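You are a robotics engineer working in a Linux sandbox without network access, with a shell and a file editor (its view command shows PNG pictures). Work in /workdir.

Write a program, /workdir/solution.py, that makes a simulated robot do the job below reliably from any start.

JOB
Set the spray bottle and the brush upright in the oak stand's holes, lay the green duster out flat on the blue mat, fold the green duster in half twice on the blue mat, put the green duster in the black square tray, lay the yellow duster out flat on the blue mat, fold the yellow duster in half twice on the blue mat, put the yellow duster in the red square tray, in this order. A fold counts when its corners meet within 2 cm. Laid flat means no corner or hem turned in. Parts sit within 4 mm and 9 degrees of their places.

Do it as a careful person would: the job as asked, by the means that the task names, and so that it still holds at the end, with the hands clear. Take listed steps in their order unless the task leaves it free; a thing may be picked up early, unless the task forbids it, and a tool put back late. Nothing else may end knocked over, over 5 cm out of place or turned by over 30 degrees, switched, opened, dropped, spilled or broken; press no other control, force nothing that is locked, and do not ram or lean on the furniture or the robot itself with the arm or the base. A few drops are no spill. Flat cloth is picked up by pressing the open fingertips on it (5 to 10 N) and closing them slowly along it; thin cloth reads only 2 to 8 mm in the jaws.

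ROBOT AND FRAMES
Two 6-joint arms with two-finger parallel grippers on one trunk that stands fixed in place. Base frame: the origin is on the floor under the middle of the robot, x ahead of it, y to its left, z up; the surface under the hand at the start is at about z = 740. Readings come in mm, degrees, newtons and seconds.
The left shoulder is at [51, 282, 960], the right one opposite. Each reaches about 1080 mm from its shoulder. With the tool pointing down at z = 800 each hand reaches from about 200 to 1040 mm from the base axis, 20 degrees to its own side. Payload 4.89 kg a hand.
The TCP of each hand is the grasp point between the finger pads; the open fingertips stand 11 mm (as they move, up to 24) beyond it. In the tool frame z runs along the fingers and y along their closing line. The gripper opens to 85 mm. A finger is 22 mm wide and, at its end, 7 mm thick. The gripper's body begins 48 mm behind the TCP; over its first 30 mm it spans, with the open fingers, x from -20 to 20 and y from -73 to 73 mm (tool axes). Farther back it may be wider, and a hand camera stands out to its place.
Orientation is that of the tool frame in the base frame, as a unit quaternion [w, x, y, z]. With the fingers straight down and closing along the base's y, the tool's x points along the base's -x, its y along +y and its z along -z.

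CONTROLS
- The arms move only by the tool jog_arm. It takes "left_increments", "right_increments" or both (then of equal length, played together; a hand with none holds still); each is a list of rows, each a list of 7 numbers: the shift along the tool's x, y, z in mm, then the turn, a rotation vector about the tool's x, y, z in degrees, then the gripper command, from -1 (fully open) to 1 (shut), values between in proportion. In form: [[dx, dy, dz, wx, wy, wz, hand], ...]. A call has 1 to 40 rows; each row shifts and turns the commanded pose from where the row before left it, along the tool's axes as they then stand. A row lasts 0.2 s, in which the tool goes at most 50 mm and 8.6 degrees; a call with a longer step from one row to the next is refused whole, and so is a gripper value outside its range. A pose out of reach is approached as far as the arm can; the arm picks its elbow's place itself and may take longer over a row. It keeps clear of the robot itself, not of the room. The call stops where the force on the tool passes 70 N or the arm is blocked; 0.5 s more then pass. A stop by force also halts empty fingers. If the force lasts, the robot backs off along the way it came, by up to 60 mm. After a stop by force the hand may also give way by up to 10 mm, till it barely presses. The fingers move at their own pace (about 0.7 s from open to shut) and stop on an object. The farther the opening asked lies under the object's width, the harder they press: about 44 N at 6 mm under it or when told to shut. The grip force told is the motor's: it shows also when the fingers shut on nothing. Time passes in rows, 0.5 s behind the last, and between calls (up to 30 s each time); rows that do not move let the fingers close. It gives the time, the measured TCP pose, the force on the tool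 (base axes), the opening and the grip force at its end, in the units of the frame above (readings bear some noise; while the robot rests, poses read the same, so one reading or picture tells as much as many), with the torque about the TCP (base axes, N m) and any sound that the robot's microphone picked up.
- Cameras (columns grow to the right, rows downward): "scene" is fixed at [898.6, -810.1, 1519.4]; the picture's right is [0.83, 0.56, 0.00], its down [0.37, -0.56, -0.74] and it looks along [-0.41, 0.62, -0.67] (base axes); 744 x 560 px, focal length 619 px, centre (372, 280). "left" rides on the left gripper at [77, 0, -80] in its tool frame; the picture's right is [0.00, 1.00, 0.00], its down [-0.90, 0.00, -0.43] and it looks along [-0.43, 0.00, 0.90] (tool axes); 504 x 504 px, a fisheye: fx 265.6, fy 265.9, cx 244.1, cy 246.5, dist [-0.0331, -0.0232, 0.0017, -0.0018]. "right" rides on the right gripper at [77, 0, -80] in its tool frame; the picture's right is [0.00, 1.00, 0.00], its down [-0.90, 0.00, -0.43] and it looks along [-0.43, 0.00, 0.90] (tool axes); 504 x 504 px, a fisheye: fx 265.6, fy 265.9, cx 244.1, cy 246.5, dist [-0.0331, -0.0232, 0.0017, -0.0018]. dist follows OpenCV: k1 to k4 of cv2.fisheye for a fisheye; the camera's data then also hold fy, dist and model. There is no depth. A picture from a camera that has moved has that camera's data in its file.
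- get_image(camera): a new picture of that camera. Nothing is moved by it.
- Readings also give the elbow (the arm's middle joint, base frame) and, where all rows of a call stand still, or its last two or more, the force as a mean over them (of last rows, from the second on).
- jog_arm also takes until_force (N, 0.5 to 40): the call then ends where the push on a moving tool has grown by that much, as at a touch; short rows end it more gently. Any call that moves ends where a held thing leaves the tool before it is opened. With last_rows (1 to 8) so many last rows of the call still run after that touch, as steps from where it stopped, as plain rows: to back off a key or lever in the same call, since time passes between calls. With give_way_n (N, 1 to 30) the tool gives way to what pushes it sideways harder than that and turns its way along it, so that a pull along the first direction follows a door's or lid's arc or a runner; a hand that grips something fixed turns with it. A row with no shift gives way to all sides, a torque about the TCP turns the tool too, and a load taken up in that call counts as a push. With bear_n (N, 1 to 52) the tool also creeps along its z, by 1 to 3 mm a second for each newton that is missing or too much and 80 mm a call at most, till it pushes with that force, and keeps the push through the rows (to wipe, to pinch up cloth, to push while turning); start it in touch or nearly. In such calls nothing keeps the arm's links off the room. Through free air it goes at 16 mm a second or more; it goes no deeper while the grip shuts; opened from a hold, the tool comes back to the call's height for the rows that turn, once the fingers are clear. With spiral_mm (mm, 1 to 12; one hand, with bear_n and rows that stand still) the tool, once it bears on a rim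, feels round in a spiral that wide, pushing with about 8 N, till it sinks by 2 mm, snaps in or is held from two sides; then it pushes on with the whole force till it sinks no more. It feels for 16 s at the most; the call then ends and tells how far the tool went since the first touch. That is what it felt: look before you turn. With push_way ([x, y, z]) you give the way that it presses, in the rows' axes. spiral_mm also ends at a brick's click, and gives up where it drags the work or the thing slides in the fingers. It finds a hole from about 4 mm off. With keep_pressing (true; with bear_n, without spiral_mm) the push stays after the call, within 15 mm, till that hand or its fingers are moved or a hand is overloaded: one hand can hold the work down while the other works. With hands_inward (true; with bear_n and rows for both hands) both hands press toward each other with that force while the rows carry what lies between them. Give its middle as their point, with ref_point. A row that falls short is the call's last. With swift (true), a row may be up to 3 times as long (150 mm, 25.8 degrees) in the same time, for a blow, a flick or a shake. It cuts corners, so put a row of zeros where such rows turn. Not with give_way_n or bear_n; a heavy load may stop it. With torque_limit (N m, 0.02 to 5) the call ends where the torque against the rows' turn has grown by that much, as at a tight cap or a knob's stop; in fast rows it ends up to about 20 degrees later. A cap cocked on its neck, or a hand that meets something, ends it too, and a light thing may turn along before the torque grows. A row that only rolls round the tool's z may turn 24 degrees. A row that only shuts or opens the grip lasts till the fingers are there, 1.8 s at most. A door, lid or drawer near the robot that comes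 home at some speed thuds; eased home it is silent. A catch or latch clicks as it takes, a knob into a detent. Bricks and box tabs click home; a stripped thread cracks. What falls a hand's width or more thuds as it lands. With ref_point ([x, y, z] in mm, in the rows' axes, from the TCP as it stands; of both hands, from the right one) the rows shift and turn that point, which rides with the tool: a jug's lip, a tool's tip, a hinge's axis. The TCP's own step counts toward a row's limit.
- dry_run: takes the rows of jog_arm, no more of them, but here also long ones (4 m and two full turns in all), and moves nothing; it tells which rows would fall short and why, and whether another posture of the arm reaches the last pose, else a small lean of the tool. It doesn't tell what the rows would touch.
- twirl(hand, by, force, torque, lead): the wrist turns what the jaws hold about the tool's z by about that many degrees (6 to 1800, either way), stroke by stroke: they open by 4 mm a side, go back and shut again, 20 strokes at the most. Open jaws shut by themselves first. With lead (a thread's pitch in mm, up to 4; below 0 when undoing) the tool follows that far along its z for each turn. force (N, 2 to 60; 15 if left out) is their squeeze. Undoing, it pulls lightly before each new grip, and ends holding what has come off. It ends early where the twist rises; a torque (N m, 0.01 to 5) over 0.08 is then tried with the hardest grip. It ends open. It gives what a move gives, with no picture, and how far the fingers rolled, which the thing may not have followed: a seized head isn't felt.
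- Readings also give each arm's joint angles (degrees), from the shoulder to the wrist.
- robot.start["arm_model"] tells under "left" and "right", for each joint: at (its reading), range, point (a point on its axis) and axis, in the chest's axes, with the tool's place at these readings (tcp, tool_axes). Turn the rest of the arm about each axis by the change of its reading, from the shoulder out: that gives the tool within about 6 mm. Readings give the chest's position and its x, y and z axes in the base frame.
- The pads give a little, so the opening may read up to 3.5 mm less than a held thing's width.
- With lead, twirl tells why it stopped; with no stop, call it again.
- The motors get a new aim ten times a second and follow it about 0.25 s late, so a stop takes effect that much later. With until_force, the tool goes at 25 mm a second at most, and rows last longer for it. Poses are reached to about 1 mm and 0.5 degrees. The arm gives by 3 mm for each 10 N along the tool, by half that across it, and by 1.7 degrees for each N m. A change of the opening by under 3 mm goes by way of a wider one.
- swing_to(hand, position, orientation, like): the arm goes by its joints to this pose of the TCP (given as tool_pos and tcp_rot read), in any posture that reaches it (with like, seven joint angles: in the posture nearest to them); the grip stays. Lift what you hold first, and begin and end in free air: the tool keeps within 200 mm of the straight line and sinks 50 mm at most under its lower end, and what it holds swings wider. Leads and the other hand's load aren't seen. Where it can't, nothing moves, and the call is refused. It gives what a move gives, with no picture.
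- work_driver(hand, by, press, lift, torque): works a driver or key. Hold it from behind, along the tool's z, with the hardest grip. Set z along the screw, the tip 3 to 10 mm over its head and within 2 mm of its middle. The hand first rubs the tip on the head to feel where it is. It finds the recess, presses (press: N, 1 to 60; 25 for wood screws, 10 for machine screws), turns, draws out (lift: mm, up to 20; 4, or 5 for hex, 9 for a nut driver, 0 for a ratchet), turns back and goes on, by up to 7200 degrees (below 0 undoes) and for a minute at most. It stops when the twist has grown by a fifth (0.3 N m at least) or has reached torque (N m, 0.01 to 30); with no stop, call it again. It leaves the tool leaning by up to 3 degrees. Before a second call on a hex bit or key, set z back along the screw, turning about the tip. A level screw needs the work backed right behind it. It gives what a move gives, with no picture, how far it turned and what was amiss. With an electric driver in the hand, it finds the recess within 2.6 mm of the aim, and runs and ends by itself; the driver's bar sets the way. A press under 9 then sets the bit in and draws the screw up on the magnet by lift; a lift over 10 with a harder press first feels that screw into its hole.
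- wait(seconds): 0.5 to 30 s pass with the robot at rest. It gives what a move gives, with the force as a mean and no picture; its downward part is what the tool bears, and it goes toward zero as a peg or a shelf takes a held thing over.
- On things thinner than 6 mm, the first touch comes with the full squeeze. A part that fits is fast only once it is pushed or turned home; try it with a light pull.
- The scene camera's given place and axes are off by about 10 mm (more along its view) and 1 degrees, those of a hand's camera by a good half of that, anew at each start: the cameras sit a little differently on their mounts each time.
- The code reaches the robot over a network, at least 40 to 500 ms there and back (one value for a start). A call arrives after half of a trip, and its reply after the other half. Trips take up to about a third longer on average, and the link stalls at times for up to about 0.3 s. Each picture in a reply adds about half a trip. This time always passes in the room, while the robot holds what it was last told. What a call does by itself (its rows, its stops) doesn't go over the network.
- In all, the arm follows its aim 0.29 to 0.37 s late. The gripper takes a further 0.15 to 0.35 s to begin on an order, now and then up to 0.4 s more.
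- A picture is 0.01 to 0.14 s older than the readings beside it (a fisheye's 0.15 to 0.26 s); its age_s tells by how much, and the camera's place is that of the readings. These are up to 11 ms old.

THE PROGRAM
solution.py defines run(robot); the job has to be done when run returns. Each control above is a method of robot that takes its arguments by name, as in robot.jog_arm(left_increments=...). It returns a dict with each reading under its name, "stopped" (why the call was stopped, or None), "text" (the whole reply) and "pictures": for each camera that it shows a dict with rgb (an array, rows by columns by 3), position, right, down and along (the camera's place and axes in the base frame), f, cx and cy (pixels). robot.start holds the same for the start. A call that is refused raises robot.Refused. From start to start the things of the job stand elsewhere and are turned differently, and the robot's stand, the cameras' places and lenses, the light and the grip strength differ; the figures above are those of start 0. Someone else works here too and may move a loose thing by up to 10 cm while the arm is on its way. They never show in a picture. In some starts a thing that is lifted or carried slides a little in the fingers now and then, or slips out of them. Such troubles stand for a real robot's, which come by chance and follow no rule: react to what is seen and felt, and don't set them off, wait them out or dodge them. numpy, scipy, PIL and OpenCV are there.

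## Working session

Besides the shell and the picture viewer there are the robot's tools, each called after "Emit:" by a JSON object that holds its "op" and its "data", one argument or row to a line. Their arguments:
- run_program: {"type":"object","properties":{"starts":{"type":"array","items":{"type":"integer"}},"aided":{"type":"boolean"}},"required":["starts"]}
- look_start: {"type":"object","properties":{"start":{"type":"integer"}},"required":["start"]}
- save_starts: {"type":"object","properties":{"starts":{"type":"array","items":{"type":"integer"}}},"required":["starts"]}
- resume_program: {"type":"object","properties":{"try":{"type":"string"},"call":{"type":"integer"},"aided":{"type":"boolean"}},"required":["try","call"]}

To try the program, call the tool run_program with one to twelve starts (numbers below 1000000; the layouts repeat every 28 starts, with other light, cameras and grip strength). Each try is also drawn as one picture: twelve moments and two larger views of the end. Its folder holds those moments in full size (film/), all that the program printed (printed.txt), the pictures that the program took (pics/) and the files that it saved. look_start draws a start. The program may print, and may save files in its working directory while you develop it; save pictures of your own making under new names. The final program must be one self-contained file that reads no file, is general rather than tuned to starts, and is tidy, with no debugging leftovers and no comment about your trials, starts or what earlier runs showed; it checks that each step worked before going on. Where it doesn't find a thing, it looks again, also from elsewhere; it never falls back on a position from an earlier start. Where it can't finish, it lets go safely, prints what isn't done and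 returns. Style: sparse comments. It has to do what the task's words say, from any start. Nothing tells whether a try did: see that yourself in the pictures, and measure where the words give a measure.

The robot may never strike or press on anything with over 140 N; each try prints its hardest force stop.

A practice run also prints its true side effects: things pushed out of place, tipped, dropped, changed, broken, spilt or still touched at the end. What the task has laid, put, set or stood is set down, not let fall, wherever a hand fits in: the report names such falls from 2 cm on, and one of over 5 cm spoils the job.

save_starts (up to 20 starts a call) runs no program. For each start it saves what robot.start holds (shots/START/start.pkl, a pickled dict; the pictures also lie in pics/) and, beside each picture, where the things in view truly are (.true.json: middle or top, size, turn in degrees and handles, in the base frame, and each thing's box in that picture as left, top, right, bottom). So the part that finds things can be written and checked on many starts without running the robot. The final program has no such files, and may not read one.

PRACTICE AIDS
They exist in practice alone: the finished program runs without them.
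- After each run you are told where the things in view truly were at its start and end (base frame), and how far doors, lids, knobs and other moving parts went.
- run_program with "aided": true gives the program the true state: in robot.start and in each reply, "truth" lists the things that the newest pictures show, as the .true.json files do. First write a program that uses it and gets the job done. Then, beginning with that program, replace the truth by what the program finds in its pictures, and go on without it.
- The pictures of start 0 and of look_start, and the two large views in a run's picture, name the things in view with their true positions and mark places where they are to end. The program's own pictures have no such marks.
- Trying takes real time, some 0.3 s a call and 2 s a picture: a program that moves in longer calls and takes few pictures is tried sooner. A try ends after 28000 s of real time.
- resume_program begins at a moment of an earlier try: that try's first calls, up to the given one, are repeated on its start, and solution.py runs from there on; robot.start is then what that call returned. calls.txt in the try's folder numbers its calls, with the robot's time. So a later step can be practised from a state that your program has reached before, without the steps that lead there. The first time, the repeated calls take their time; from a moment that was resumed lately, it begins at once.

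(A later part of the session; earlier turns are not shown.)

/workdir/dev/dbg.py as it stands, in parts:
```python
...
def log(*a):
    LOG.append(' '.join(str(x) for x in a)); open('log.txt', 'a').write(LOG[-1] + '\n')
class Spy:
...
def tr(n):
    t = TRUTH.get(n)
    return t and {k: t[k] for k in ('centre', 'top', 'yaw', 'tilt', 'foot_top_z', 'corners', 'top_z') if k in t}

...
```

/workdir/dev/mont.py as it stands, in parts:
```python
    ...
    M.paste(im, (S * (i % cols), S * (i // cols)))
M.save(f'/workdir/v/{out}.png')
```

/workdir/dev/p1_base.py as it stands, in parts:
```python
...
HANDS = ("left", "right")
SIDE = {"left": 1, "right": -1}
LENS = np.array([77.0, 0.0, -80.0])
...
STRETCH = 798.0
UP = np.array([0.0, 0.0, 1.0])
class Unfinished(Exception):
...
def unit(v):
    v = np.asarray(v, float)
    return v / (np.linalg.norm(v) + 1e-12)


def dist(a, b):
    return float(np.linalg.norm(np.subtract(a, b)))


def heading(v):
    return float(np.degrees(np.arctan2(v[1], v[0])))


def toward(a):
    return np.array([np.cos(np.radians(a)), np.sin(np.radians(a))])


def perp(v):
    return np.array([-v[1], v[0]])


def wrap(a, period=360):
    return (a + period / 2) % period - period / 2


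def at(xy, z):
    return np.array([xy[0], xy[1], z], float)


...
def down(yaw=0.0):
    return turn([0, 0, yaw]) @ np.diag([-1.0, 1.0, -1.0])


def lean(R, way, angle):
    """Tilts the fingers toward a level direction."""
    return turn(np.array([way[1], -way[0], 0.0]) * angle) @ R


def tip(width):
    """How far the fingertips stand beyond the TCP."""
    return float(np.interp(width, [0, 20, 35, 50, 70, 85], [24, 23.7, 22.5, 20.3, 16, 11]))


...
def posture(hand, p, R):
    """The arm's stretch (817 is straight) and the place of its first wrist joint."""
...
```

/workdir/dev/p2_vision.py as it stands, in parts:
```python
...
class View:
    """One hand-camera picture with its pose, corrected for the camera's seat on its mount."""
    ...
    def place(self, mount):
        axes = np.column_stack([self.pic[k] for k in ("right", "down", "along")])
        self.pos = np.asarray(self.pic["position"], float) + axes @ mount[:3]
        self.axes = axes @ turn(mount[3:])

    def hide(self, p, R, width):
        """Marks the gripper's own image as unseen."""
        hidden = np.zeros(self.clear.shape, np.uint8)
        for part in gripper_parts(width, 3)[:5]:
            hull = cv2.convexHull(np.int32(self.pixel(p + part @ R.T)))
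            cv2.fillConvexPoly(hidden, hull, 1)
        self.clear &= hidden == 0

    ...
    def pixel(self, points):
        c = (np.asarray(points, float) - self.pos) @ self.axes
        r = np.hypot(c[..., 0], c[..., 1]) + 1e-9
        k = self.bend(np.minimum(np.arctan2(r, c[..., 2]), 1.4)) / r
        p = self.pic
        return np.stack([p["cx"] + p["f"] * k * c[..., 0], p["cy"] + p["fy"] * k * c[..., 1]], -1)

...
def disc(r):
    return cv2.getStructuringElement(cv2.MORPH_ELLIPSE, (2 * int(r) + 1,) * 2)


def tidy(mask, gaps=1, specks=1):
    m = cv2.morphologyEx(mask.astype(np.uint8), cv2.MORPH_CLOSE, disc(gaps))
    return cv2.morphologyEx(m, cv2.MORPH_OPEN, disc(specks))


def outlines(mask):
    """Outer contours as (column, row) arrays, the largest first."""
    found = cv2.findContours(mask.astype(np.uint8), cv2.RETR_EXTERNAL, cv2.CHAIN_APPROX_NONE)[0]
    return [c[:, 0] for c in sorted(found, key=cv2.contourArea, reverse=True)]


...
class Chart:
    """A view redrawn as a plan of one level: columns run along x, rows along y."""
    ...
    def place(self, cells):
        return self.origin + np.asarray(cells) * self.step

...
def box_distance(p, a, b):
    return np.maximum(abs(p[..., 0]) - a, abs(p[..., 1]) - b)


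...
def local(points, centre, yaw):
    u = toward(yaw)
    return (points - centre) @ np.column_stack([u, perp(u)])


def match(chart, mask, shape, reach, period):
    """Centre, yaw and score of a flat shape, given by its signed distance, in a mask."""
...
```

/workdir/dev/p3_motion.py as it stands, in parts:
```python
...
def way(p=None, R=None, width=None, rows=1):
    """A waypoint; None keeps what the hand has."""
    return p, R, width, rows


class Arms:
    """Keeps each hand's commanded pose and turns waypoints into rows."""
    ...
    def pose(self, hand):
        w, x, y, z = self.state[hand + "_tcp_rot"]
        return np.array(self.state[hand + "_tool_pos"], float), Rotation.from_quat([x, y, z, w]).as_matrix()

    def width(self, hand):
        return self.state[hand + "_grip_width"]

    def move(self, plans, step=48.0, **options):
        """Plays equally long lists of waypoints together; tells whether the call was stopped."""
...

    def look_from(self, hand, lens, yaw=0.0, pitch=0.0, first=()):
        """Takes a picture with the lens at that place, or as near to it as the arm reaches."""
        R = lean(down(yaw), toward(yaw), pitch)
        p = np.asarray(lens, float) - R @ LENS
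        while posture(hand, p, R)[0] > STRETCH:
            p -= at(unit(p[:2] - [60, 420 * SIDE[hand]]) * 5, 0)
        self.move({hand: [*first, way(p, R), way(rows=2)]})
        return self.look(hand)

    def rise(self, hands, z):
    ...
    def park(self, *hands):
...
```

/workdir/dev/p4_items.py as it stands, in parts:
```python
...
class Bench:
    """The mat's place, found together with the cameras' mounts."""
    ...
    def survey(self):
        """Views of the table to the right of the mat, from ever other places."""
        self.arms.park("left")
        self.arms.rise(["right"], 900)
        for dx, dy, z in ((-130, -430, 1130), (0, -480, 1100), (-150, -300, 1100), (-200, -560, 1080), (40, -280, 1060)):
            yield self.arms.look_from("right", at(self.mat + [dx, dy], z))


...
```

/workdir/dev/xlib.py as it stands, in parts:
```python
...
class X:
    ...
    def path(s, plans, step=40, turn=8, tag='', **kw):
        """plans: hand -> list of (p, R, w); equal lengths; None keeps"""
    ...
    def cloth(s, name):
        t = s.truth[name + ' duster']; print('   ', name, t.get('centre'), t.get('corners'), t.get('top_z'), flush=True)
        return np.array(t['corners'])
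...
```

```bash
cd /workdir/dev; for s in 4 11; do grep -v "look_from\|settle" ../runs/012_start$s/log.txt | cut -c1-420 | sed -n 5,24p; echo; done; cat > seq.py <<'E'
import sys, glob, pickle, os
from PIL import Image, ImageDraw
# seq.py run first last cols [size]
d = glob.glob(f'/workdir/runs/{sys.argv[1]}')[0]; a, b, cols = map(int, sys.argv[2:5]); S = int(sys.argv[5]) if len(sys.argv) > 5 else 380
fs = [f for f in sorted(glob.glob(d + '/pics/*.png')) if a <= int(os.path.basename(f)[:3]) <= b]
M = Image.new('RGB', (S * cols, S * ((len(fs) + cols - 1) // cols)))
for i, f in enumerate(fs):
    im = Image.open(f).convert('RGB').resize((S, S), Image.LANCZOS); ImageDraw.Draw(im).text((3, 3), os.path.basename(f), fill=(255, 0, 255)); M.paste(im, (S * (i % cols), S * (i // cols)))
M.save('/workdir/v/m.png')
E
python3 seq.py 012_start4 20 80 6 310; cp ../v/m.png ../v/m2.png; python3 seq.py 012_start11 20 50 6 310; ls ../runs/012_start11/pics | grep png | tr '\n' ' '; head -40 ../runs/012_start11/calls.txt | tail -14 | cut -c1-200
```

```text
#22 t=42.7 pick:577<seat:637  | r [809.7, -505.5, 874.8] F[-0.3, 0.2, 0.9] w54.4  
#23 PIC right pick:578<seat:637
#24 t=46.6 pick:582<seat:637 {'until_force': 5} | r [809.1, -504.6, 805.1] F[0.2, -0.7, 0.6] w54.4  
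#26 t=51.7 pick:585<seat:637  | r [809.4, -505.6, 805.5] F[0.3, 0.1, 0.2] w31.5  
#27 t=57.0 insert:610<seat:639  | r [570.9, -529.1, 850.6] F[1.2, -1.0, -0.7] w31.5  
#28 PIC right insert:613<seat:639
#29 t=61.9 insert:610<seat:639  | r [527.8, -512.1, 850.6] F[0.5, -0.7, -1.7] w31.5  
#30 PIC right insert:613<seat:639
#31 t=68.0 insert:610<seat:639  | r [489.7, -483.4, 850.8] F[0.4, -1.2, 0.3] w31.5  
#32 PIC right insert:613<seat:639
#37 t=76.2 insert:619<seat:639 {'until_force': 5} | r [471.0, -442.4, 822.8] F[-0.6, 0.2, 0.7] w31.5 stopped in row 8 (right hand): the force on the tool changed by as much as was asked; the  
#38 t=78.3 insert:623<seat:639  | r [470.9, -442.4, 822.8] F[0.2, 0.5, -0.2] w45.5  
#39 t=79.3 seat:640  | r [470.9, -442.4, 822.8] F[-0.8, -0.8, -1.4] w45.5  
#40 t=80.5 rise:444<seat:641  | r [470.4, -442.2, 880.2] F[0.6, 0.4, 0.6] w45.5  
#41 t=82.2 seat:642  | r [470.5, -442.3, 880.1] F[0.4, 0.6, -0.5] w85.2  
#44 t=86.9 rise:444<survey:488<find:542<seat:635  | r [477.9, -441.9, 909.1] F[0.3, 0.3, 0.0] w85.2  
#49 t=94.9 pick:577<seat:637  | r [470.3, -443.0, 875.9] F[-0.4, -1.1, -0.3] w54.1  
#50 PIC right pick:578<seat:637
#51 t=98.9 pick:582<seat:637 {'until_force': 5} | r [469.6, -443.4, 806.0] F[0.7, 0.6, 0.2] w54.1  
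#55 t=105.8 pick:585<seat:637  | r [470.4, -444.0, 806.1] F[-0.3, 0.5, -0.7] w31.9  

#22 t=42.5 pick:577<seat:637  | r [558.9, -428.7, 877.8] F[-0.7, -0.7, -0.6] w54.3  
#23 PIC right pick:578<seat:637
#24 t=46.3 pick:582<seat:637 {'until_force': 5} | r [558.2, -427.5, 808.3] F[0.2, -0.2, 0.3] w54.3  
#27 t=52.3 pick:585<seat:637  | r [558.9, -428.5, 807.5] F[1.0, -0.4, 0.2] w31.7  
#28 t=58.3 insert:610<seat:639  | r [740.5, -499.9, 849.2] F[-1.0, 0.2, 0.6] w18.4  
#29 PIC right insert:613<seat:639
#31 t=61.2 insert:619<seat:639 {'until_force': 5} | r [739.8, -498.1, 849.1] F[0.2, 0.1, 0.1] w18.4 stopped in row 2 (right hand): the force on the tool changed by as much as was asked; the  
#32 t=82.0 insert:622<seat:639 {'bear_n': 10, 'spiral_mm': 6, 'push_way': [0.0, 0.0, 1.0]} | r [733.6, -500.5, 798.2] F[-0.8, 0.3, 1.3] w18.8 stopped in row 4 (right hand): it sank and bears again, or is held from two sides; the com  ~ t: 82.0 / left_tool_pos: [429.7, 400.1, 1001.9] / left_tcp_rot: [-0.002, 0.0, 1.0, -0.003] / left_ft_force: [0.6, 0.6, -0.2] / left_mean force: [-0.01, 0.03, -0.02] / left_moment: [-0.
#33 t=84.3 insert:623<seat:639  | r [733.8, -500.8, 798.2] F[0.9, -0.3, 0.4] w46.2  
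#34 t=85.3 seat:640  | r [733.8, -500.8, 798.2] F[-0.2, 1.1, -0.1] w46.2  
#35 t=86.5 rise:444<seat:641  | r [733.9, -500.8, 879.5] F[-0.6, 0.3, -0.1] w46.2  
#36 t=88.1 seat:642  | r [733.9, -500.7, 879.6] F[1.3, -0.1, 0.0] w85.0  
#39 t=91.3 rise:444<survey:488<find:542<seat:635  | r [746.7, -498.7, 909.5] F[-0.2, -0.5, -0.3] w85.0  
#50 t=109.0 park:451  | r [401.3, -517.6, 1001.2] F[-0.1, 0.5, -0.4] w85.0  

000_left.png 000_right.png 000_scene.png 003_left.png 006_left.png 008_left.png 011_left.png 015_right.png 017_right.png 020_right.png 024_right.png 026_right.png 029_right.png 037_right.png 048_right.png 052_right.png 054_right.png 057_right.png 059_right.png 062_right.png 27 52.3 s jog_arm
28 58.3 s jog_arm
29 58.5 s get_image
30 60.1 s jog_arm
31 61.2 s jog_arm
32 82.0 s jog_arm
33 84.3 s jog_arm
34 85.3 s jog_arm
35 86.5 s jog_arm
36 88.1 s jog_arm
37 89.7 s jog_arm
38 89.8 s get_image
39 91.3 s jog_arm
40 93.5 s jog_arm
```

View /workdir/v/m2.png

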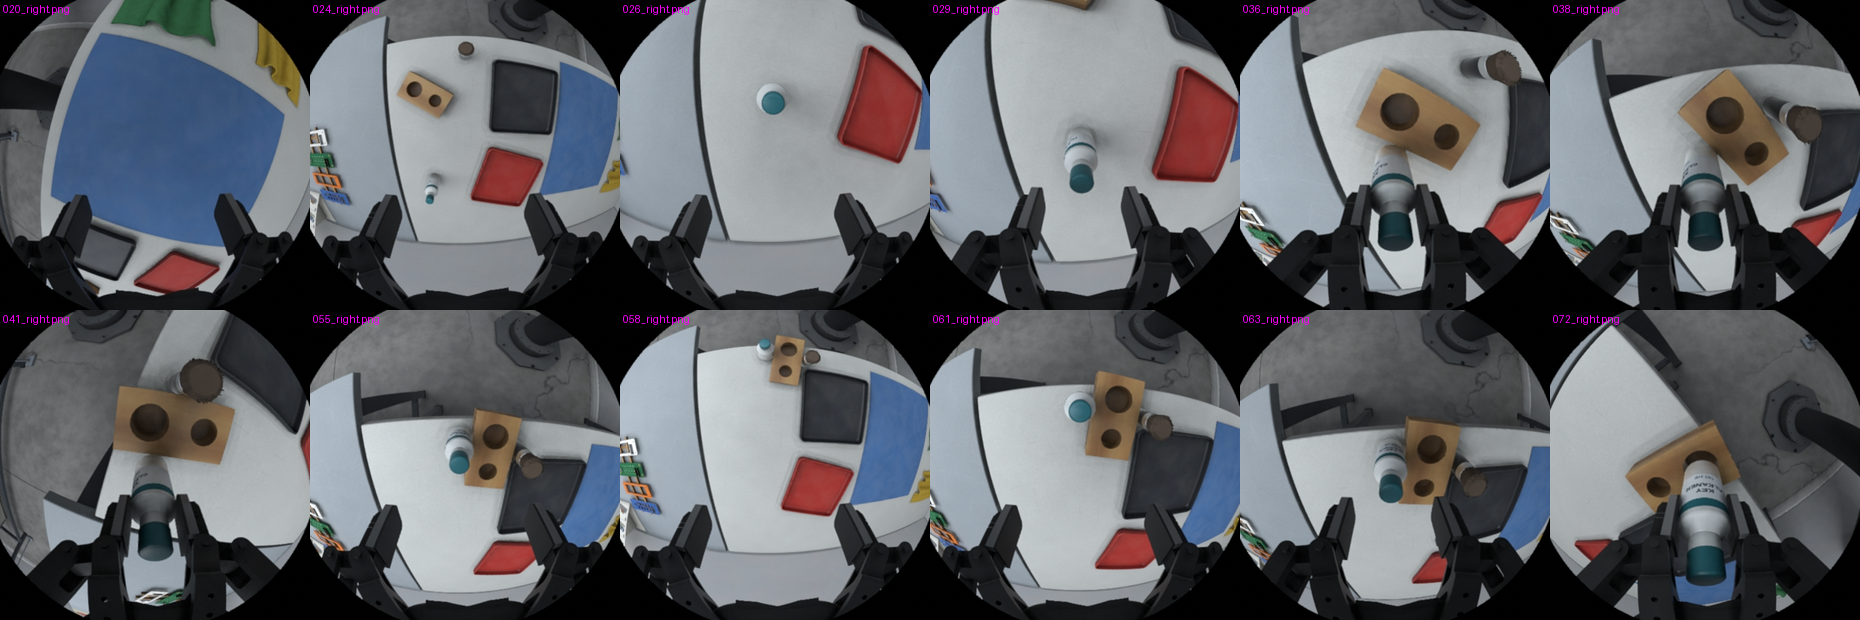

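View /workdir/v/m.png

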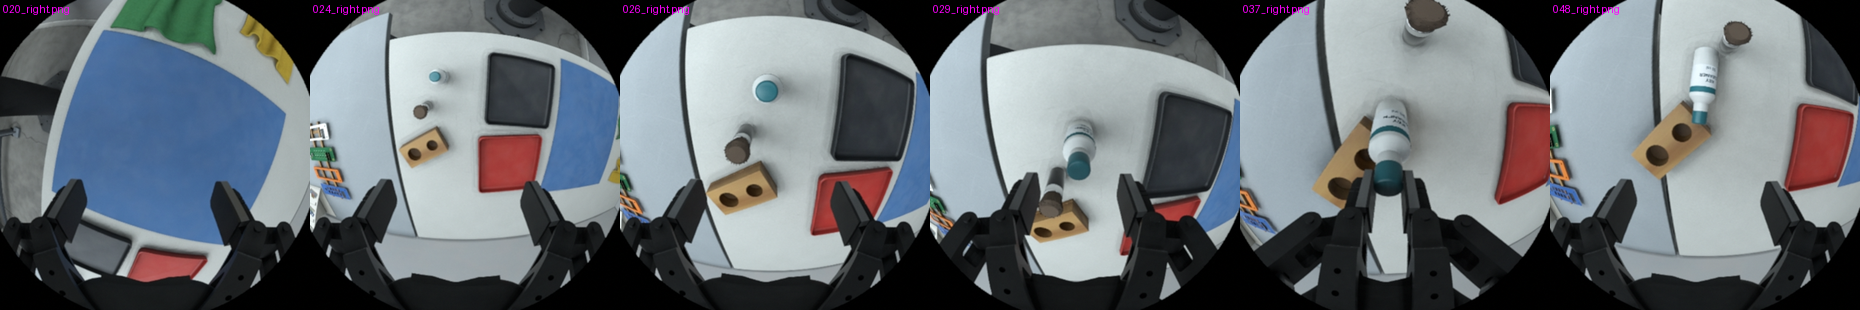

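```bash
cd /workdir/dev; python3 - <<'E'
import glob,re,numpy as np
np.set_printoptions(precision=2,suppress=True)
A=[]
for f in glob.glob('../runs/012*/err.txt'):
    for l in open(f):
        v=[float(x) for x in re.findall(r'-?\d+\.\d*',l)]
        if len(v)==6: A.append(v)
A=np.array(A); print(len(A),A.mean(0),A.std(0),np.percentile(abs(A),[95,100],axis=0))
E
cat ../runs/012_start6/err.txt | head -40; grep -h "until_force.: 5" ../runs/012_*/log.txt | grep insert | cut -c1-130
```

```text
334 [-0.06 -0.01 -0.1   0.06 -0.04 -0.07] [1.03 1.05 0.88 0.13 0.13 0.14] [[2.03 2.3  1.9  0.3  0.3  0.3 ]
 [5.9  4.6  3.4  0.5  0.5  0.5 ]]
1 r [-2.1  0.8  2.2] [ 0.2 -0.2  0. ]
2 l [-0.9 -2.  -0.7] [0. 0. 0.]
4 l [-1.4 -2.7  0.5] [0. 0. 0.]
6 l [1.2 1.9 0.8] [ 0.   0.  -0.1]
8 l [-0.4  1.6  0.3] [ 0.1 -0.1  0. ]
10 l [-3.2  3.8 -1.4] [-0.5 -0.5  0.2]
11 r [-4.  -0.1 -1.2] [0. 0. 0.]
13 r [ 3.2 -0.8  0.7] [0.  0.2 0.2]
15 r [ 1.8 -0.8  0.7] [ 0.4 -0.1 -0.1]
17 r [ 1.8 -0.7  0.6] [ 0.4 -0.1  0. ]
18 r [-1.9  1.4  0.4] [ 0.2 -0.2  0. ]
20 r [ 0.5  0.9 -0.8] [ 0.2 -0.2  0. ]
22 r [ 1.  -1.   1.2] [ 0.1  0.2 -0.2]
25 r [-0.3 -1.4 -1.3] [ 0.1  0.2 -0.1]
26 r [-0.2 -1.5 -1.1] [ 0.1  0.2 -0.1]
27 r [-0.2 -1.5 -0.9] [ 0.1  0.2 -0.1]
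28 r [ 1.1 -2.4 -1.4] [-0.  -0.1 -0.2]
30 r [ 1.5 -2.4 -0.9] [-0.  -0.1 -0.2]
31 r [ 0.2 -2.  -1.2] [-0.  -0.1 -0.2]
32 r [ 0.6 -1.3 -1.5] [-0.  -0.1 -0.2]
33 r [-0.  -2.3 -1.8] [-0.  -0.1 -0.2]
35 r [0.7 0.2 0.1] [ 0.1 -0.1 -0.2]
36 r [0.7 0.2 0. ] [ 0.1 -0.1 -0.2]
37 r [ 0.2 -1.2 -1.3] [ 0.1 -0.1 -0.2]
38 r [ 0.1 -1.1 -0.8] [ 0.1 -0.1 -0.2]
39 r [ 2.  -2.3  0.1] [ 0.1  0.  -0.2]
41 r [ 2. -2.  0.] [ 0.1  0.  -0.2]
42 r [-1.6  2.4 -3.4] [ 0.1  0.  -0.2]
44 r [-3.3  0.4  1. ] [ 0.1  0.  -0.2]
46 r [-0.1 -0.3  1.6] [ 0.1 -0.   0.2]
49 r [ 1.2 -0.6 -1.3] [ 0.1 -0.   0.2]
50 r [ 2.4 -1.2 -1.2] [ 0.1 -0.   0.2]
51 r [ 1.6 -1.3 -1.2] [ 0.1 -0.   0.2]
52 r [ 1.6 -1.2 -1.2] [ 0.1 -0.   0.2]
53 r [ 1.8 -3.2 -0.8] [-0.1  0.  -0.2]
55 r [ 1.7 -1.7 -0.2] [-0.1  0.  -0.2]
57 r [ 0.7 -0.8 -0.1] [ 0.   0.  -0.2]
58 r [ 0.7 -0.8 -0.1] [ 0.   0.  -0.2]
59 r [-0.8 -0.2  1.6] [ 0.   0.  -0.2]
60 r [-0.7  0.   1.5] [ 0.   0.  -0.2]
#31 t=61.4 insert:619<seat:639 {'until_force': 5} | r [677.1, -410.0, 812.9] F[-0.7, -0.1, 1.8] w31.3 stopped in row 10 (right han
#54 t=96.9 insert:619<seat:639 {'until_force': 5} | r [697.5, -458.5, 804.9] F[-0.4, -0.4, 0.9] w26.3 stopped in row 10 (right han
#31 t=61.2 insert:619<seat:639 {'until_force': 5} | r [739.8, -498.1, 849.1] F[0.2, 0.1, 0.1] w18.4 stopped in row 2 (right hand):
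#37 t=76.2 insert:619<seat:639 {'until_force': 5} | r [471.0, -442.4, 822.8] F[-0.6, 0.2, 0.7] w31.5 stopped in row 8 (right hand)
#60 t=116.6 insert:619<seat:639 {'until_force': 5} | r [463.1, -397.9, 813.9] F[0.1, -0.1, 1.5] w31.9 stopped in row 10 (right han
#80 t=154.3 insert:619<seat:639 {'until_force': 5} | r [514.9, -403.5, 806.4] F[1.0, 1.0, 0.7] w27.4 stopped in row 9 (right hand)
#36 t=66.5 insert:619<seat:639 {'until_force': 5} | r [556.6, -521.5, 813.4] F[-0.3, 0.3, 1.5] w31.8 stopped in row 10 (right hand
#55 t=98.8 insert:619<seat:639 {'until_force': 5} | r [562.5, -468.0, 805.5] F[0.0, -0.4, 0.7] w27.0 stopped in row 10 (right hand
#34 t=64.0 insert:619<seat:639 {'until_force': 5} | r [797.9, -474.9, 815.1] F[-0.3, 0.7, 1.1] w31.7 stopped in row 9 (right hand)
#56 t=98.2 insert:619<seat:639 {'until_force': 5} | r [749.0, -458.7, 807.0] F[0.1, 0.1, -0.9] w27.0 stopped in row 9 (right hand)
#29 t=63.6 insert:619<seat:639 {'until_force': 5} | r [710.2, -401.7, 814.0] F[-0.3, -0.6, 1.2] w32.2 stopped in row 10 (right han
#52 t=103.2 insert:619<seat:639 {'until_force': 5} | r [659.1, -390.2, 804.5] F[0.0, 0.6, 0.4] w26.0 stopped in row 10 (right hand
#34 t=69.5 insert:619<seat:639 {'until_force': 5} | r [738.3, -456.1, 814.5] F[0.1, 0.9, 0.6] w31.4 stopped in row 10 (right hand)
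#57 t=109.6 insert:619<seat:639 {'until_force': 5} | r [780.9, -487.5, 804.2] F[0.4, 0.2, 0.0] w26.7 stopped in row 10 (right hand
#34 t=62.4 insert:619<seat:639 {'until_force': 5} | r [835.2, -438.0, 812.9] F[0.1, -1.2, 1.1] w31.7 stopped in row 10 (right hand
#57 t=96.5 insert:619<seat:639 {'until_force': 5} | r [781.6, -432.2, 805.8] F[0.0, 0.7, 1.4] w26.9 stopped in row 9 (right hand):
```

```bash
cd /workdir/dev; cat >> p2_vision.py <<'E'
class Sheet:
    """A duster's outline; its corners run near right, far right, far left, near left."""

    def __init__(self, rim, whole):
        self.rim, self.whole = rim, whole
        self.area = cv2.contourArea(np.float32(rim))
        middle, size, yaw = cv2.minAreaRect(np.float32(rim))
        self.middle = np.array(middle)
        self.size = np.array(size if abs(wrap(yaw, 180)) <= 45 else size[::-1])
        self.yaw = wrap(yaw, 90)
        flat = local(rim, self.middle, self.yaw)
        diagonals = np.array([[-1, -1], [1, -1], [1, 1], [-1, 1]])
        scores = flat @ diagonals.T
        self.corners = np.array([rim[s > s.max() - 0.8].mean(0) for s in scores.T])
        self.sides = np.linalg.norm(np.roll(self.corners, -1, 0) - self.corners, axis=1)
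        quad = np.float32(self.corners)
        self.dent = max(cv2.pointPolygonTest(quad, tuple(map(float, p)), True) for p in rim[::4])


def find_sheet(view, colour, near, reach, z):
    chart = Chart(view, near, reach, z)
    mask = tidy(chart.mask(colour), 2, 2)
    found = outlines(mask)
    if not found or cv2.contourArea(found[0]) < 4000:
        return None
    seen = cv2.erode(np.uint8(chart.seen), disc(2), borderValue=0)
    return Sheet(chart.place(found[0]), bool(seen[found[0][:, 1], found[0][:, 0]].all()))


E
cat > p5_cloth.py <<'E'
# ------------------------------------------------------------------ dusters

WALL = 600.0  # the side wall's distance from the mat's middle


def jaws(hand, along):
    """Fingers down and closing along that line, the camera on the hand's outer or near side."""
    liked = -45 * SIDE[hand]
    return down(liked + wrap(heading(along) - 90 - liked, 180))


def by_tips(t, R, width=0.0):
    """The TCP's place when the fingertips' lowest edge is at t."""
    return t - R[:, 2] * tip(width) + UP * 11 * abs(R[2, 0])


class Duster:
    """Lays out, folds and stows one duster."""

    def __init__(self, arms, bench, colour, tray):
        self.arms, self.bench, self.colour, self.tray = arms, bench, colour, tray
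        self.place = bench.mat + [0, 330]

    def strain(self, hand, p, R):
        """By how many millimetres a pose asks too much of the arm's reach or the wall's distance."""
        stretch, wrist = posture(hand, p, R)
        wall = self.bench.mat[1] + WALL
        lens = p + R @ LENS
        return max(stretch - STRETCH, wrist[1] + 90 - wall, lens[1] + 55 - wall, 0.0)

    def leaning(self, hand, R, tips, most=35):
        """The least lean about the closing line with which the fingertips get to all those places."""
        across = unit(R[:2, 0])
        options = [lean(R, across, a) for a in sorted(range(-most, most + 1, 5), key=abs)]
        strains = [max(self.strain(hand, by_tips(t, Q), Q) for t in tips) for Q in options]
        return options[int(np.argmin(strains))], min(strains)

    def tips(self, hand):
        p, R = self.arms.pose(hand)
        return p - by_tips(np.zeros(3), R)

    def reaching(self, hand, t, R, width=None, rows=1):
        """A waypoint for the fingertips, leaning outward where the arm is too short."""
        for a in range(0, 46, 2):
            Q = lean(R, unit(t[:2] - [60, 420 * SIDE[hand]]), a)
            if posture(hand, by_tips(t, Q), Q)[0] < STRETCH:
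                break
        return way(by_tips(t, Q), Q, width, rows)

    def see(self, z=745.0, height=1010.0, hand=None):
        arms = self.arms
        for dx, dy, dz in ((-35, 0, 0), (-50, 0, 60), (-90, -60, 130), (-120, -250, 160)):
            lens = at(self.place + [dx, dy], height + dz)
            lens[1] = min(lens[1], self.bench.mat[1] + WALL - 230)
            eye = hand or ("left" if lens[1] > self.bench.mat[1] - 180 else "right")
            arms.park(*set(HANDS) - {eye})
            if arms.aim[eye][0][2] < 850:
                arms.rise([eye], 860)
            sheet = find_sheet(arms.look_from(eye, lens, width=85), self.colour, self.place, 420, z)
            if sheet:
                centred, self.place = dist(sheet.middle, self.place) < 70, sheet.middle
                if sheet.whole and (centred or dz):
                    return sheet
        raise Unfinished(f"the {self.colour} duster was not found")

    def scoop(self, edges, width=40.0, depth=32.0, z=746.0):
        """Pinches up hems, each given by a point and the way into the cloth. The inner finger stays put."""
        arms, high, low = self.arms, {}, {}
        for h, (p, d) in edges.items():
            c = p + d * (depth - width / 2)
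            R, _ = self.leaning(h, jaws(h, d), [at(c, z + 45), at(c, z), at(p + d * depth, z)])
            over = by_tips(at(c, z + 60), R, width)
            high[h] = [way(at((over + arms.aim[h][0]) / 2, max(arms.aim[h][0][2] - 30, over[2] + 30)), R, width), way(over)]
            low[h] = [way(by_tips(at(c, z + 5), R, width), rows=4)]
        arms.move({h: high[h] + low[h] for h in edges})
        arms.move({h: [way(rows=5)] for h in edges}, bear_n=7)
        arms.move({h: [way(arms.aim[h][0] + at(d * (width / 2 - 2), 0), width=0, rows=6), way(rows=3)]
                   for h, (_, d) in edges.items()}, bear_n=7)
        return min(arms.width(h) for h in edges)

    def release(self, ways, width=40.0, lift=70.0):
        """Opens by one finger only, the one that lies in the given direction, then lifts clear."""
        plans = {}
        for h, d in ways.items():
            p, R, _ = self.arms.aim[h]
            t = p - by_tips(np.zeros(3), R) + at(d * (width / 2 - 2), 0)
            plans[h] = [self.reaching(h, t, R, width, 4), self.reaching(h, t + UP * lift, R, width, 4)]
        self.arms.move(plans)

    def near_corners(self, sheet):
        c = sheet.corners
        along = unit(c[3] - c[0])
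        return {"left": (c[3] - along * 20, -perp(along)), "right": (c[0] + along * 20, -perp(along))}

    def out_of_reach(self, edges):
        return max(self.leaning(h, jaws(h, d), [at(p, 790), at(p + d * 32, 746)], 30)[1] for h, (p, d) in edges.items()) > 0

    def draw_near(self, sheet):
        """The left hand draws the duster by its near hem to where both hands reach it."""
        mat, c = self.bench.mat, sheet.corners
        hem, inward = (c[0] + c[3]) / 2, -perp(unit(c[3] - c[0]))
        if self.scoop({"left": (hem, inward)}) < 1.5:
            return self.release({"left": -inward})
        start, R = self.tips("left"), self.arms.aim["left"][1]
        goal = np.array([mat[0] - 165, hem[1] - min(0.3 * (hem[0] - mat[0] + 190), max(hem[1] - mat[1] - 290, 0))])
        marks = [start + at(-inward * 20, 15), at(goal + [25, 0], 765), at(goal, 751)]
        self.arms.move({"left": [way(by_tips(t, Q), Q) for t, Q in zip(marks, (R, down(-90), down(-90)))]}, step=20)
        self.release({"left": toward(180)})
        self.place = goal + [90, 0]

    def spread(self, edges):
        """Lifts the duster by two corners till it hangs, and lays it away from the robot onto the mat."""
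        arms, mat = self.arms, self.bench.mat
        if self.scoop(edges) < 1.5:
            return self.release({h: -d for h, (_, d) in edges.items()})
        t, R = {h: self.tips(h) for h in HANDS}, {h: arms.aim[h][1] for h in HANDS}
        half = dist(t["left"], t["right"]) / 2
        hem = np.array([mat[0] - self.bench.half[0] + 28, mat[1] - np.clip(mat[1] / 4, -20, 20)])
        sway = unit(hem - (t["left"] + t["right"])[:2] / 2)

        def over_mat(h, dx, z):
            return self.reaching(h, at(hem + [dx, SIDE[h] * half], z), down(-90 * SIDE[h]))

        lifts = (at([0, 0], 30), at([30, 60 * sway[1]], 150), at([30, 140 * sway[1]], 250))
        arms.move({h: [way(by_tips(t[h] + d, R[h])) for d in lifts] + [over_mat(h, -40, 990), way(rows=4)]
                   for h in HANDS}, step=25)
        arms.move({h: [over_mat(h, dx, z) for dx, z in ((-30, 965), (30, 930), (120, 840), (190, 775), (222, 750))]
                   for h in HANDS}, step=15)
        self.release({h: toward(0) for h in HANDS})
        self.place = hem + [125, 0]

    def is_flat(self, sheet):
        on_mat = box_distance(sheet.corners - self.bench.mat, *self.bench.half).max() < -4
        return on_mat and sheet.sides.min() > 241 and sheet.dent < 6 and sheet.area > 60000

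    def lay_flat(self):
        for _ in range(7):
            sheet = self.see()
            note("sheet", self.colour, sheet)
            if self.is_flat(sheet):
                return sheet
            edges = self.near_corners(sheet)
            if self.out_of_reach(edges):
                self.draw_near(sheet)
            else:
                self.spread(edges)
        raise Unfinished(f"the {self.colour} duster does not lie flat")

    def swing(self, ends, height):
        """Carries the pinched hems in an arc to their ends."""
        plans = {}
        for h, end in ends.items():
            start, R = self.tips(h), self.arms.aim[h][1]
            plans[h] = [way(by_tips(start + (end - start) * (1 - np.cos(a)) / 2 + UP * height * np.sin(a), R))
                        for a in np.linspace(0, np.pi, 17)[1:]]
        self.arms.move(plans)

    def fold_first(self, sheet):
        c = sheet.corners
        far, near = unit(c[2] - c[1]), unit(c[3] - c[0])
        self.scoop({"left": (c[2] - far * 20, perp(far)), "right": (c[1] + far * 20, perp(far))})
        t = {h: self.tips(h)[:2] for h in HANDS}
        half = dist(t["left"], t["right"]) / 2
        middle = (c[0] + c[3]) / 2 - perp(near) * 30 - near * BIAS
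        self.swing({h: at(middle + near * SIDE[h] * half, 756) for h in HANDS}, 80)
        self.release({h: perp(near) for h in HANDS})
        self.place = (c[0] + c[3]) / 2 - perp(near) * 62

    def fold_second(self, sheet):
        c = sheet.corners
        start, end = (c[2] + c[3]) / 2, (c[0] + c[1]) / 2
        along = unit(end - start)
        self.scoop({"left": (start, along)}, 50, 40, 752)
        self.swing({"left": at(end - along * SHORT, 766)}, 75)
        self.release({"left": along}, 50, 90)
        self.place = end - along * 62

    def find_tray(self):
        for view in self.bench.survey():
            tray = find_tray(view, self.tray, self.bench.mat + [0, -350], 400)
            if tray:
                tray = find_tray(self.arms.look_from("right", at(tray[0] - [25, 0], 1000)), self.tray, tray[0], 220)
            if tray:
                return tray
        raise Unfinished(f"the {self.tray} tray was not found")

    def stow(self, sheet, tray):
        arms, c = self.arms, sheet.corners
        spine, end = (c[2] + c[3]) / 2, (c[0] + c[1]) / 2
        along, length = unit(end - spine), dist(end, spine)
        self.scoop({"right": (spine, along)}, 60, 45, 758)
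        t = self.tips("right")
        out = toward(tray[1] - 90)
        goal = tray[0] - out * (length / 2 - 43)
        marks = [at(goal + out * d, z) for d, z in ((95, 871), (90, 836), (50, 801), (0, 761))]
        R, _ = self.leaning("right", down(tray[1]), marks)
        R0 = arms.aim["right"][1]
        arms.move({"right": [way(by_tips(t + at(along * d, z), R0)) for d, z in ((10, 40), (50, 130))]
                   + [way(by_tips(m, R), R) for m in marks]}, step=15)
        self.release({"right": -out}, 60, 100)
        self.place = tray[0]


E
python3 - <<'E'
s=open('p3_motion.py').read()
s=s.replace('def look_from(self, hand, lens, yaw=0.0, pitch=0.0, first=()):','def look_from(self, hand, lens, yaw=0.0, pitch=0.0, width=None):').replace('[*first, way(p, R), way(rows=2)]','[way(p, R, width), way(rows=2)]')
open('p3_motion.py','w').write(s)
s=open('dbg.py').read()
s+='''
def note(tag, colour, s=None):
    t = TRUTH.get(colour + ' duster', {})
    log('NOTE', tag, colour, *([] if s is None else ['c', s.corners.round().astype(int).tolist(), 'sides', s.sides, 'size', s.size, 'area', int(s.area), 'dent %.1f' % s.dent]), 'TRUE', [[int(v) for v in c[:2]] for c in t.get('corners', [])], t.get('top_z'))
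def peek(arms, hand, xy, yaw, tag, z=755, back=105, high=95):
    """oblique close-up of xy, the camera looking along yaw"""
    lens = at(xy - toward(yaw) * back, z + high + 45)
    arms.rise([hand], 870)
    v = arms.look_from(hand, lens, yaw, 0, 85); log('PEEK', tag, arms.robot.n, xy, yaw)
'''
open('dbg.py','w').write(s)
E
cat > m_cloth.py <<'E'
BIAS, SHORT = 7, 38
def run(robot):
    arms = Arms(Spy(robot))
    bench = Bench(arms)
    for colour, tray in (('green', 'black'), ('yellow', 'red')):
        try:
            d = Duster(arms, bench, colour, tray)
            s = d.lay_flat()
            d.fold_first(s)
            s = d.see(750, 990); note('fold1', colour, s)
            d.fold_second(s)
            t = d.find_tray()
            s = d.see(758, 950, 'right'); note('fold2', colour, s)
            peek(arms, 'right', s.corners[0], 45, 'fold2')
            d.stow(s, t)
            s = d.see(760, 950, 'right'); note('stow', colour, s); log('tray', t, tr('duster tray ' + tray))
            peek(arms, 'right', s.corners[0], 45, 'stow')
            print(colour, 'ok', arms.state['t'])
        except (Unfinished, Blocked) as e:
            print('FAIL', e); log('FAIL', e); break
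    arms.park(*HANDS)
E
cat > mk.sh <<'E'
cd /workdir/dev; cat p1_base.py p2_vision.py p3_motion.py p4_items.py p5_cloth.py dbg.py $1 > ../solution.py; python3 -m pyflakes ../solution.py 2>/dev/null; python3 -c "exec(open('../solution.py').read())"; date
E
sh mk.sh m_cloth.py
```

```text
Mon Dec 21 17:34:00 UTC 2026
```

Emit:
{"op": "run_program", "data": {
  "starts": [1,4,11,19],
  "aided": true
}}

```text
start 1: the program ran to its end; ended at 284 s after 102 calls; force stops 0; side effects: none; picture: runs/013_start1/film.png
truly, at the start (base frame, mm): oak stand middle [843.0, -395.0, 756.0], turned -157.0 degrees; spray bottle middle [712.0, -357.0, 790.0], turned 68.0 degrees; dusting brush middle [867.0, -310.0, 780.0], turned -89.0 degrees; green duster middle [713.0, 480.0, 751.0]; blue mat top [835.0, 95.0, 742.0], turned -90.0 degrees; duster tray black top [724.0, -200.0, 744.0], turned -100.0 degrees; yellow duster middle [1002.0, 448.0, 753.0]; duster tray red top [944.0, -188.0, 744.0], turned -87.0 degrees; square tray middle [724.0, -200.0, 750.0], turned -100.0 degrees; square tray middle [944.0, -188.0, 750.0], turned -87.0 degrees
truly, at the end (base frame, mm): oak stand middle [843.0, -395.0, 756.0], turned -157.0 degrees; spray bottle middle [712.0, -357.0, 790.0], turned 68.0 degrees; dusting brush middle [867.0, -310.0, 780.0], turned -89.0 degrees; green duster middle [786.0, 61.0, 745.0]; blue mat top [835.0, 95.0, 742.0], turned -90.0 degrees; duster tray black top [724.0, -200.0, 744.0], turned -100.0 degrees; yellow duster middle [1002.0, 448.0, 753.0]; duster tray red top [944.0, -188.0, 744.0], turned -87.0 degrees
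FAIL the green duster does not lie flat

start 4: the program ran to its end; ended at 269 s after 97 calls; force stops 0; side effects: none; picture: runs/013_start4/film.png
truly, at the start (base frame, mm): oak stand middle [584.0, -511.0, 756.0], turned 58.0 degrees; spray bottle middle [810.0, -506.0, 790.0], turned -33.0 degrees; dusting brush middle [495.0, -424.0, 780.0], turned -86.0 degrees; green duster middle [571.0, 325.0, 751.0]; blue mat top [685.0, -5.0, 742.0], turned -90.0 degrees; duster tray black top [591.0, -280.0, 744.0], turned -91.0 degrees; yellow duster middle [864.0, 349.0, 753.0]; duster tray red top [817.0, -304.0, 744.0], turned -105.0 degrees
truly, at the end (base frame, mm): oak stand middle [584.0, -511.0, 756.0], turned 58.0 degrees; spray bottle middle [810.0, -506.0, 790.0], turned -33.0 degrees; dusting brush middle [495.0, -424.0, 780.0], turned -86.0 degrees; green duster middle [625.0, 2.0, 745.0]; blue mat top [685.0, -5.0, 742.0], turned -90.0 degrees; duster tray black top [591.0, -280.0, 744.0], turned -91.0 degrees; yellow duster middle [864.0, 349.0, 753.0]; duster tray red top [817.0, -304.0, 744.0], turned -105.0 degrees; square tray middle [591.0, -280.0, 750.0], turned -91.0 degrees
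FAIL the green duster does not lie flat

start 11: the program ran to its end; ended at 278 s after 107 calls; force stops 0; side effects: none; picture: runs/013_start11/film.png
truly, at the start (base frame, mm): oak stand middle [729.0, -476.0, 756.0], turned 117.0 degrees; spray bottle middle [560.0, -429.0, 790.0], turned -120.0 degrees; dusting brush middle [627.0, -462.0, 780.0], turned 83.0 degrees; green duster middle [578.0, 353.0, 751.0]; blue mat top [685.0, 45.0, 742.0], turned -90.0 degrees; duster tray black top [586.0, -242.0, 744.0], turned -92.0 degrees; yellow duster middle [827.0, 439.0, 753.0]; duster tray red top [781.0, -253.0, 744.0], turned -86.0 degrees; square tray middle [586.0, -242.0, 750.0], turned -92.0 degrees; square tray middle [781.0, -253.0, 750.0], turned -86.0 degrees
truly, at the end (base frame, mm): oak stand middle [729.0, -476.0, 756.0], turned 117.0 degrees; spray bottle middle [560.0, -429.0, 790.0], turned -120.0 degrees; dusting brush middle [627.0, -462.0, 780.0], turned 83.0 degrees; green duster middle [626.0, 40.0, 745.0]; blue mat top [685.0, 45.0, 742.0], turned -90.0 degrees; duster tray black top [586.0, -242.0, 744.0], turned -92.0 degrees; yellow duster middle [827.0, 439.0, 753.0]; duster tray red top [781.0, -253.0, 744.0], turned -86.0 degrees; square tray middle [586.0, -242.0, 750.0], turned -92.0 degrees
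FAIL the green duster does not lie flat

start 19: the program ran to its end; ended at 380 s after 154 calls; force stops 0; side effects: none; picture: runs/013_start19/film.png
truly, at the start (base frame, mm): oak stand middle [754.0, -482.0, 756.0], turned -30.0 degrees; spray bottle middle [534.0, -422.0, 790.0], turned 38.0 degrees; dusting brush middle [641.0, -522.0, 780.0], turned -132.0 degrees; green duster middle [520.0, 391.0, 751.0]; blue mat top [635.0, -5.0, 742.0], turned -90.0 degrees; duster tray black top [540.0, -290.0, 744.0], turned -91.0 degrees; yellow duster middle [814.0, 320.0, 753.0]; duster tray red top [812.0, -287.0, 744.0], turned -70.0 degrees; square tray middle [540.0, -290.0, 750.0], turned -91.0 degrees; square tray middle [812.0, -287.0, 750.0], turned -70.0 degrees
truly, at the end (base frame, mm): oak stand middle [754.0, -482.0, 756.0], turned -30.0 degrees; spray bottle middle [534.0, -422.0, 790.0], turned 38.0 degrees; dusting brush middle [641.0, -522.0, 780.0], turned -132.0 degrees; green duster middle [538.0, -293.0, 760.0]; blue mat top [635.0, -5.0, 742.0], turned -90.0 degrees; duster tray black top [540.0, -289.0, 744.0], turned -91.0 degrees; yellow duster middle [814.0, -291.0, 760.0]; duster tray red top [812.0, -287.0, 744.0], turned -70.0 degrees; square tray middle [540.0, -289.0, 750.0], turned -91.0 degrees
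green ok 203.1
yellow ok 375.8
```

```bash
cd /workdir/dev; for s in 1 4 11 19; do grep NOTE ../runs/013_start$s/log.txt | cut -c6-250; echo; done; cat > sheets.py <<'E'
import sys, glob, pickle, os, re
from PIL import Image, ImageDraw
exec(open('/workdir/dev/p1_base.py').read() + open('/workdir/dev/p2_vision.py').read())
def load(d, n):
    m = pickle.load(open(f'{d}/v{n:03d}.pkl', 'rb'))
    fs = sorted(f for f in glob.glob(d + '/pics/*.png') if not os.path.basename(f).startswith('000'))
    ns = [int(l.split()[0][1:]) for l in open(d + '/log.txt') if ' PIC ' in l]
    rgb = np.array(Image.open(fs[ns.index(n)]).convert('RGB'))
    v = View(dict(m['pic'], rgb=rgb), m['mount'], m['tint']); v.hide(*m['pose'], min(m['w'], 85)); v.meta = m
    return v
def entries(d, pat):
    last = None
    for l in open(d + '/log.txt'):
        if ' PIC ' in l: last = int(l.split()[0][1:])
        if re.match(pat, l): yield last, l
def tile(ims, cols, out='m'):
    S = ims[0].size; M = Image.new('RGB', (S[0] * cols, S[1] * ((len(ims) + cols - 1) // cols)))
    for i, im in enumerate(ims): M.paste(im, (S[0] * (i % cols), S[1] * (i // cols)))
    M.save(f'/workdir/v/{out}.png')
if __name__ == '__main__':
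    # sheets.py runs pattern reach z cols [size]
    ims = []; reach, z, cols = map(int, sys.argv[3:6]); S = int(sys.argv[6]) if len(sys.argv) > 6 else 310
    for d in sorted(glob.glob('/workdir/runs/' + sys.argv[1])):
        for n, l in entries(d, sys.argv[2]):
            v = load(d, n)
            if l.startswith('PEEK'):
                xy = np.array([float(x) for x in re.findall(r'\[(.*?)\]', l)[0].split()]); u = v.pixel(at(xy, 755)).astype(int)
                im = Image.fromarray(np.uint8(np.clip(v.rgb * 330, 0, 255))).crop((u[0] - reach, u[1] - reach, u[0] + reach, u[1] + reach)).resize((S, S), Image.LANCZOS)
            else:
                c = np.array(eval(re.search(r' c (\[\[.*?\]\])', l).group(1))).mean(0)
                ch = Chart(v, c, reach, z, 2 * reach / S); im = Image.fromarray(np.uint8(np.clip(ch.rgb * 300, 0, 255))[:S, :S].transpose(1, 0, 2)[::-1, ::-1].copy())
            ImageDraw.Draw(im).text((3, 3), f'{d.split("_")[-1]} #{n} ' + ' '.join(l.split()[1:3]), fill=(255, 0, 255)); ims.append(im)
    tile(ims, cols)
E
python3 sheets.py '013_*' 'NOTE' 170 745 8 235
```

```text
sheet green c [[637, 342], [829, 367], [793, 617], [604, 591]] sides [193.6 251.9 190.4 250.7] size [198.9 280.6] area 48838 dent 13.8 TRUE [[831, 372], [794, 618], [603, 592], [635, 341]] 777.0
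sheet green c [[603, 350], [827, 366], [793, 617], [586, 577]] sides [224.8 252.9 210.5 227.1] size [231.6 272.3] area 51822 dent 18.7 TRUE [[831, 372], [794, 618], [584, 579], [600, 349]] 773.0
sheet green c [[654, -52], [909, -55], [917, 196], [662, 208]] sides [255.  250.6 254.8 260.1] size [266.9 262.8] area 65139 dent 6.5 TRUE [[907, -55], [915, 194], [662, 209], [653, -52]] 754.0
sheet green c [[661, -68], [915, -55], [901, 203], [646, 190]] sides [254.3 258.9 254.9 258.4] size [261.9 269.1] area 65891 dent 7.4 TRUE [[909, -53], [900, 205], [645, 191], [659, -69]] 757.0
sheet green c [[654, -53], [906, -55], [909, 207], [651, 206]] sides [252.  262.  258.5 259.5] size [264.6 270.5] area 66607 dent 8.4 TRUE [[904, -56], [904, 203], [650, 209], [654, -53]] 756.0
sheet green c [[655, -57], [911, -55], [911, 205], [655, 201]] sides [256. 260. 256. 258.] size [263.8 269. ] area 66452 dent 6.5 TRUE [[905, -53], [910, 205], [654, 202], [654, -58]] 758.0
sheet green c [[716, -62], [972, -34], [904, 210], [654, 152]] sides [257.6 253.1 256.4 223. ] size [265.6 272.2] area 64642 dent 8.8 TRUE [[971, -34], [901, 208], [653, 154], [716, -58]] 760.0

sheet green c [[486, 193], [676, 203], [656, 458], [467, 442]] sides [189.8 255.6 189.7 249.9] size [197.8 278.9] area 48560 dent 12.6 TRUE [[683, 210], [659, 459], [467, 443], [485, 191]] 777.0
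sheet green c [[512, -141], [764, -134], [757, 123], [499, 120]] sides [252.6 257.6 257.5 260.8] size [264.9 268.5] area 66273 dent 8.6 TRUE [[763, -135], [754, 122], [500, 119], [513, -142]] 753.0
sheet green c [[502, -148], [759, -137], [745, 124], [491, 110]] sides [257.2 261.4 254.4 258.2] size [262.  270.9] area 66179 dent 8.3 TRUE [[752, -133], [744, 124], [490, 110], [502, -150]] 759.0
sheet green c [[501, -125], [756, -135], [762, 125], [505, 133]] sides [255.7 260.1 257.1 258.5] size [264.9 271.8] area 66427 dent 8.8 TRUE [[756, -136], [759, 123], [505, 135], [501, -127]] 755.0
sheet green c [[503, -139], [760, -136], [759, 127], [502, 122]] sides [257.  263.  256.6 260.5] size [264.1 271.6] area 66817 dent 8.4 TRUE [[754, -132], [757, 127], [502, 122], [502, -140]] 757.0
sheet green c [[499, -129], [756, -136], [757, 127], [500, 131]] sides [256.6 262.5 257.5 260.5] size [266.6 273.6] area 67024 dent 9.5 TRUE [[755, -136], [753, 124], [499, 132], [500, -130]] 755.0
sheet green c [[501, -142], [760, -137], [755, 127], [497, 118]] sides [259.  264.  257.7 259.5] size [264.5 271.8] area 67122 dent 7.9 TRUE [[753, -133], [753, 127], [496, 117], [501, -144]] 758.0

sheet green c [[489, 224], [682, 230], [670, 481], [479, 473]] sides [192.9 251.6 190.7 249.2] size [197.7 278.2] area 48515 dent 13.9 TRUE [[686, 234], [671, 484], [478, 475], [487, 222]] 777.0
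sheet green c [[523, -110], [776, -97], [760, 156], [503, 149]] sides [253.3 254.  257.1 260.3] size [264.2 268.3] area 65313 dent 8.9 TRUE [[775, -98], [757, 156], [502, 150], [522, -111]] 754.0
sheet green c [[512, -110], [769, -96], [753, 162], [499, 149]] sides [257.4 258.5 254.3 259.3] size [260.9 271.2] area 65809 dent 9.1 TRUE [[762, -93], [754, 163], [497, 149], [511, -112]] 759.0
sheet green c [[502, -92], [757, -96], [758, 163], [504, 167]] sides [255.5 259.5 254.  259. ] size [264.  270.8] area 66051 dent 8.5 TRUE [[755, -98], [753, 162], [502, 169], [500, -93]] 755.0
sheet green c [[506, -97], [764, -95], [764, 164], [510, 162]] sides [257.5 259.5 254.5 258.5] size [263. 270.] area 66178 dent 8.1 TRUE [[758, -93], [763, 165], [508, 163], [504, -98]] 757.0
sheet green c [[506, -89], [763, -96], [766, 164], [512, 171]] sides [257.1 259.5 254.1 259.6] size [264.3 269.5] area 66178 dent 8.1 TRUE [[761, -96], [763, 162], [511, 173], [505, -89]] 754.0
sheet green c [[505, -98], [760, -99], [764, 161], [512, 159]] sides [254.5 259.5 252.5 257.6] size [263.5 268.5] area 65864 dent 6.7 TRUE [[754, -96], [763, 161], [510, 161], [503, -100]] 758.0

sheet green c [[416, 273], [610, 259], [625, 508], [435, 521]] sides [194.  249.5 189.9 248.7] size [197.3 279.2] area 48205 dent 15.0 TRUE [[627, 510], [435, 523], [415, 271], [614, 261]] 777.0
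sheet green c [[461, -131], [713, -136], [720, 122], [463, 128]] sides [252.5 258.1 257.6 259. ] size [265.3 266.3] area 65752 dent 7.6 TRUE [[711, -136], [716, 122], [462, 129], [460, -133]] 756.0
sheet green c [[452, -121], [705, -136], [715, 120], [471, 134]] sides [253.9 255.7 243.9 256.2] size [262.6 266.8] area 64934 dent 5.1 TRUE [[715, 122], [469, 136], [451, -124], [701, -133]] 759.0
fold1 green c [[456, -127], [581, -129], [582, 141], [458, 130]] sides [125.  270.5 124.  257. ] size [136. 275.] area 33960 dent 5.4 TRUE [[580, -124], [582, 137], [458, 129], [456, -127]] 764.0
fold2 green c [[450, -128], [586, -142], [587, -9], [452, 1]] sides [136.7 132.8 134.9 129.5] size [149.7 140.6] area 18563 dent 4.2 TRUE [[581, -8], [451, 1], [449, -130], [571, -134]] 787.0
stow green c [[472, -365], [611, -370], [604, -240], [473, -234]] sides [139.1 129.7 131.1 130.5] size [148.2 140.8] area 18080 dent 6.8 TRUE [[596, -361], [595, -238], [476, -232], [475, -360]] 786.0
sheet yellow c [[747, 196], [908, 195], [894, 447], [719, 443]] sides [160.5 252.4 175.2 248.6] size [178.  290.5] area 45128 dent 3.6 TRUE [[909, 193], [896, 449], [716, 444], [745, 193]] 778.0
sheet yellow c [[485, -151], [692, -135], [694, 119], [466, 106]] sides [208.1 254.5 227.9 257.2] size [237.7 266.5] area 56180 dent 9.9 TRUE [[684, -131], [687, 114], [465, 107], [484, -152]] 769.0
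sheet yellow c [[463, -140], [715, -131], [713, 125], [460, 118]] sides [252.2 256.  253.1 258. ] size [261.6 266.6] area 65314 dent 5.8 TRUE [[716, -132], [712, 126], [460, 118], [461, -143]] 752.0
fold1 yellow c [[470, -153], [593, -121], [530, 142], [406, 90]] sides [126.9 270.5 134.6 251.8] size [139.5 276.5] area 35088 dent 4.2 TRUE [[590, -117], [530, 137], [403, 93], [470, -153]] 763.0
fold2 yellow c [[467, -157], [606, -132], [569, -3], [433, -31]] sides [141.9 133.9 138.  130.3] size [154.6 140.2] area 18838 dent 5.6 TRUE [[590, -129], [567, -5], [433, -31], [466, -157]] 784.0
stow yellow c [[778, -380], [913, -342], [858, -218], [728, -271]] sides [140.  135.3 140.2 120.5] size [156.8 143.4] area 18535 dent 11.8 TRUE [[891, -332], [854, -217], [730, -269], [778, -378]] 793.0
```

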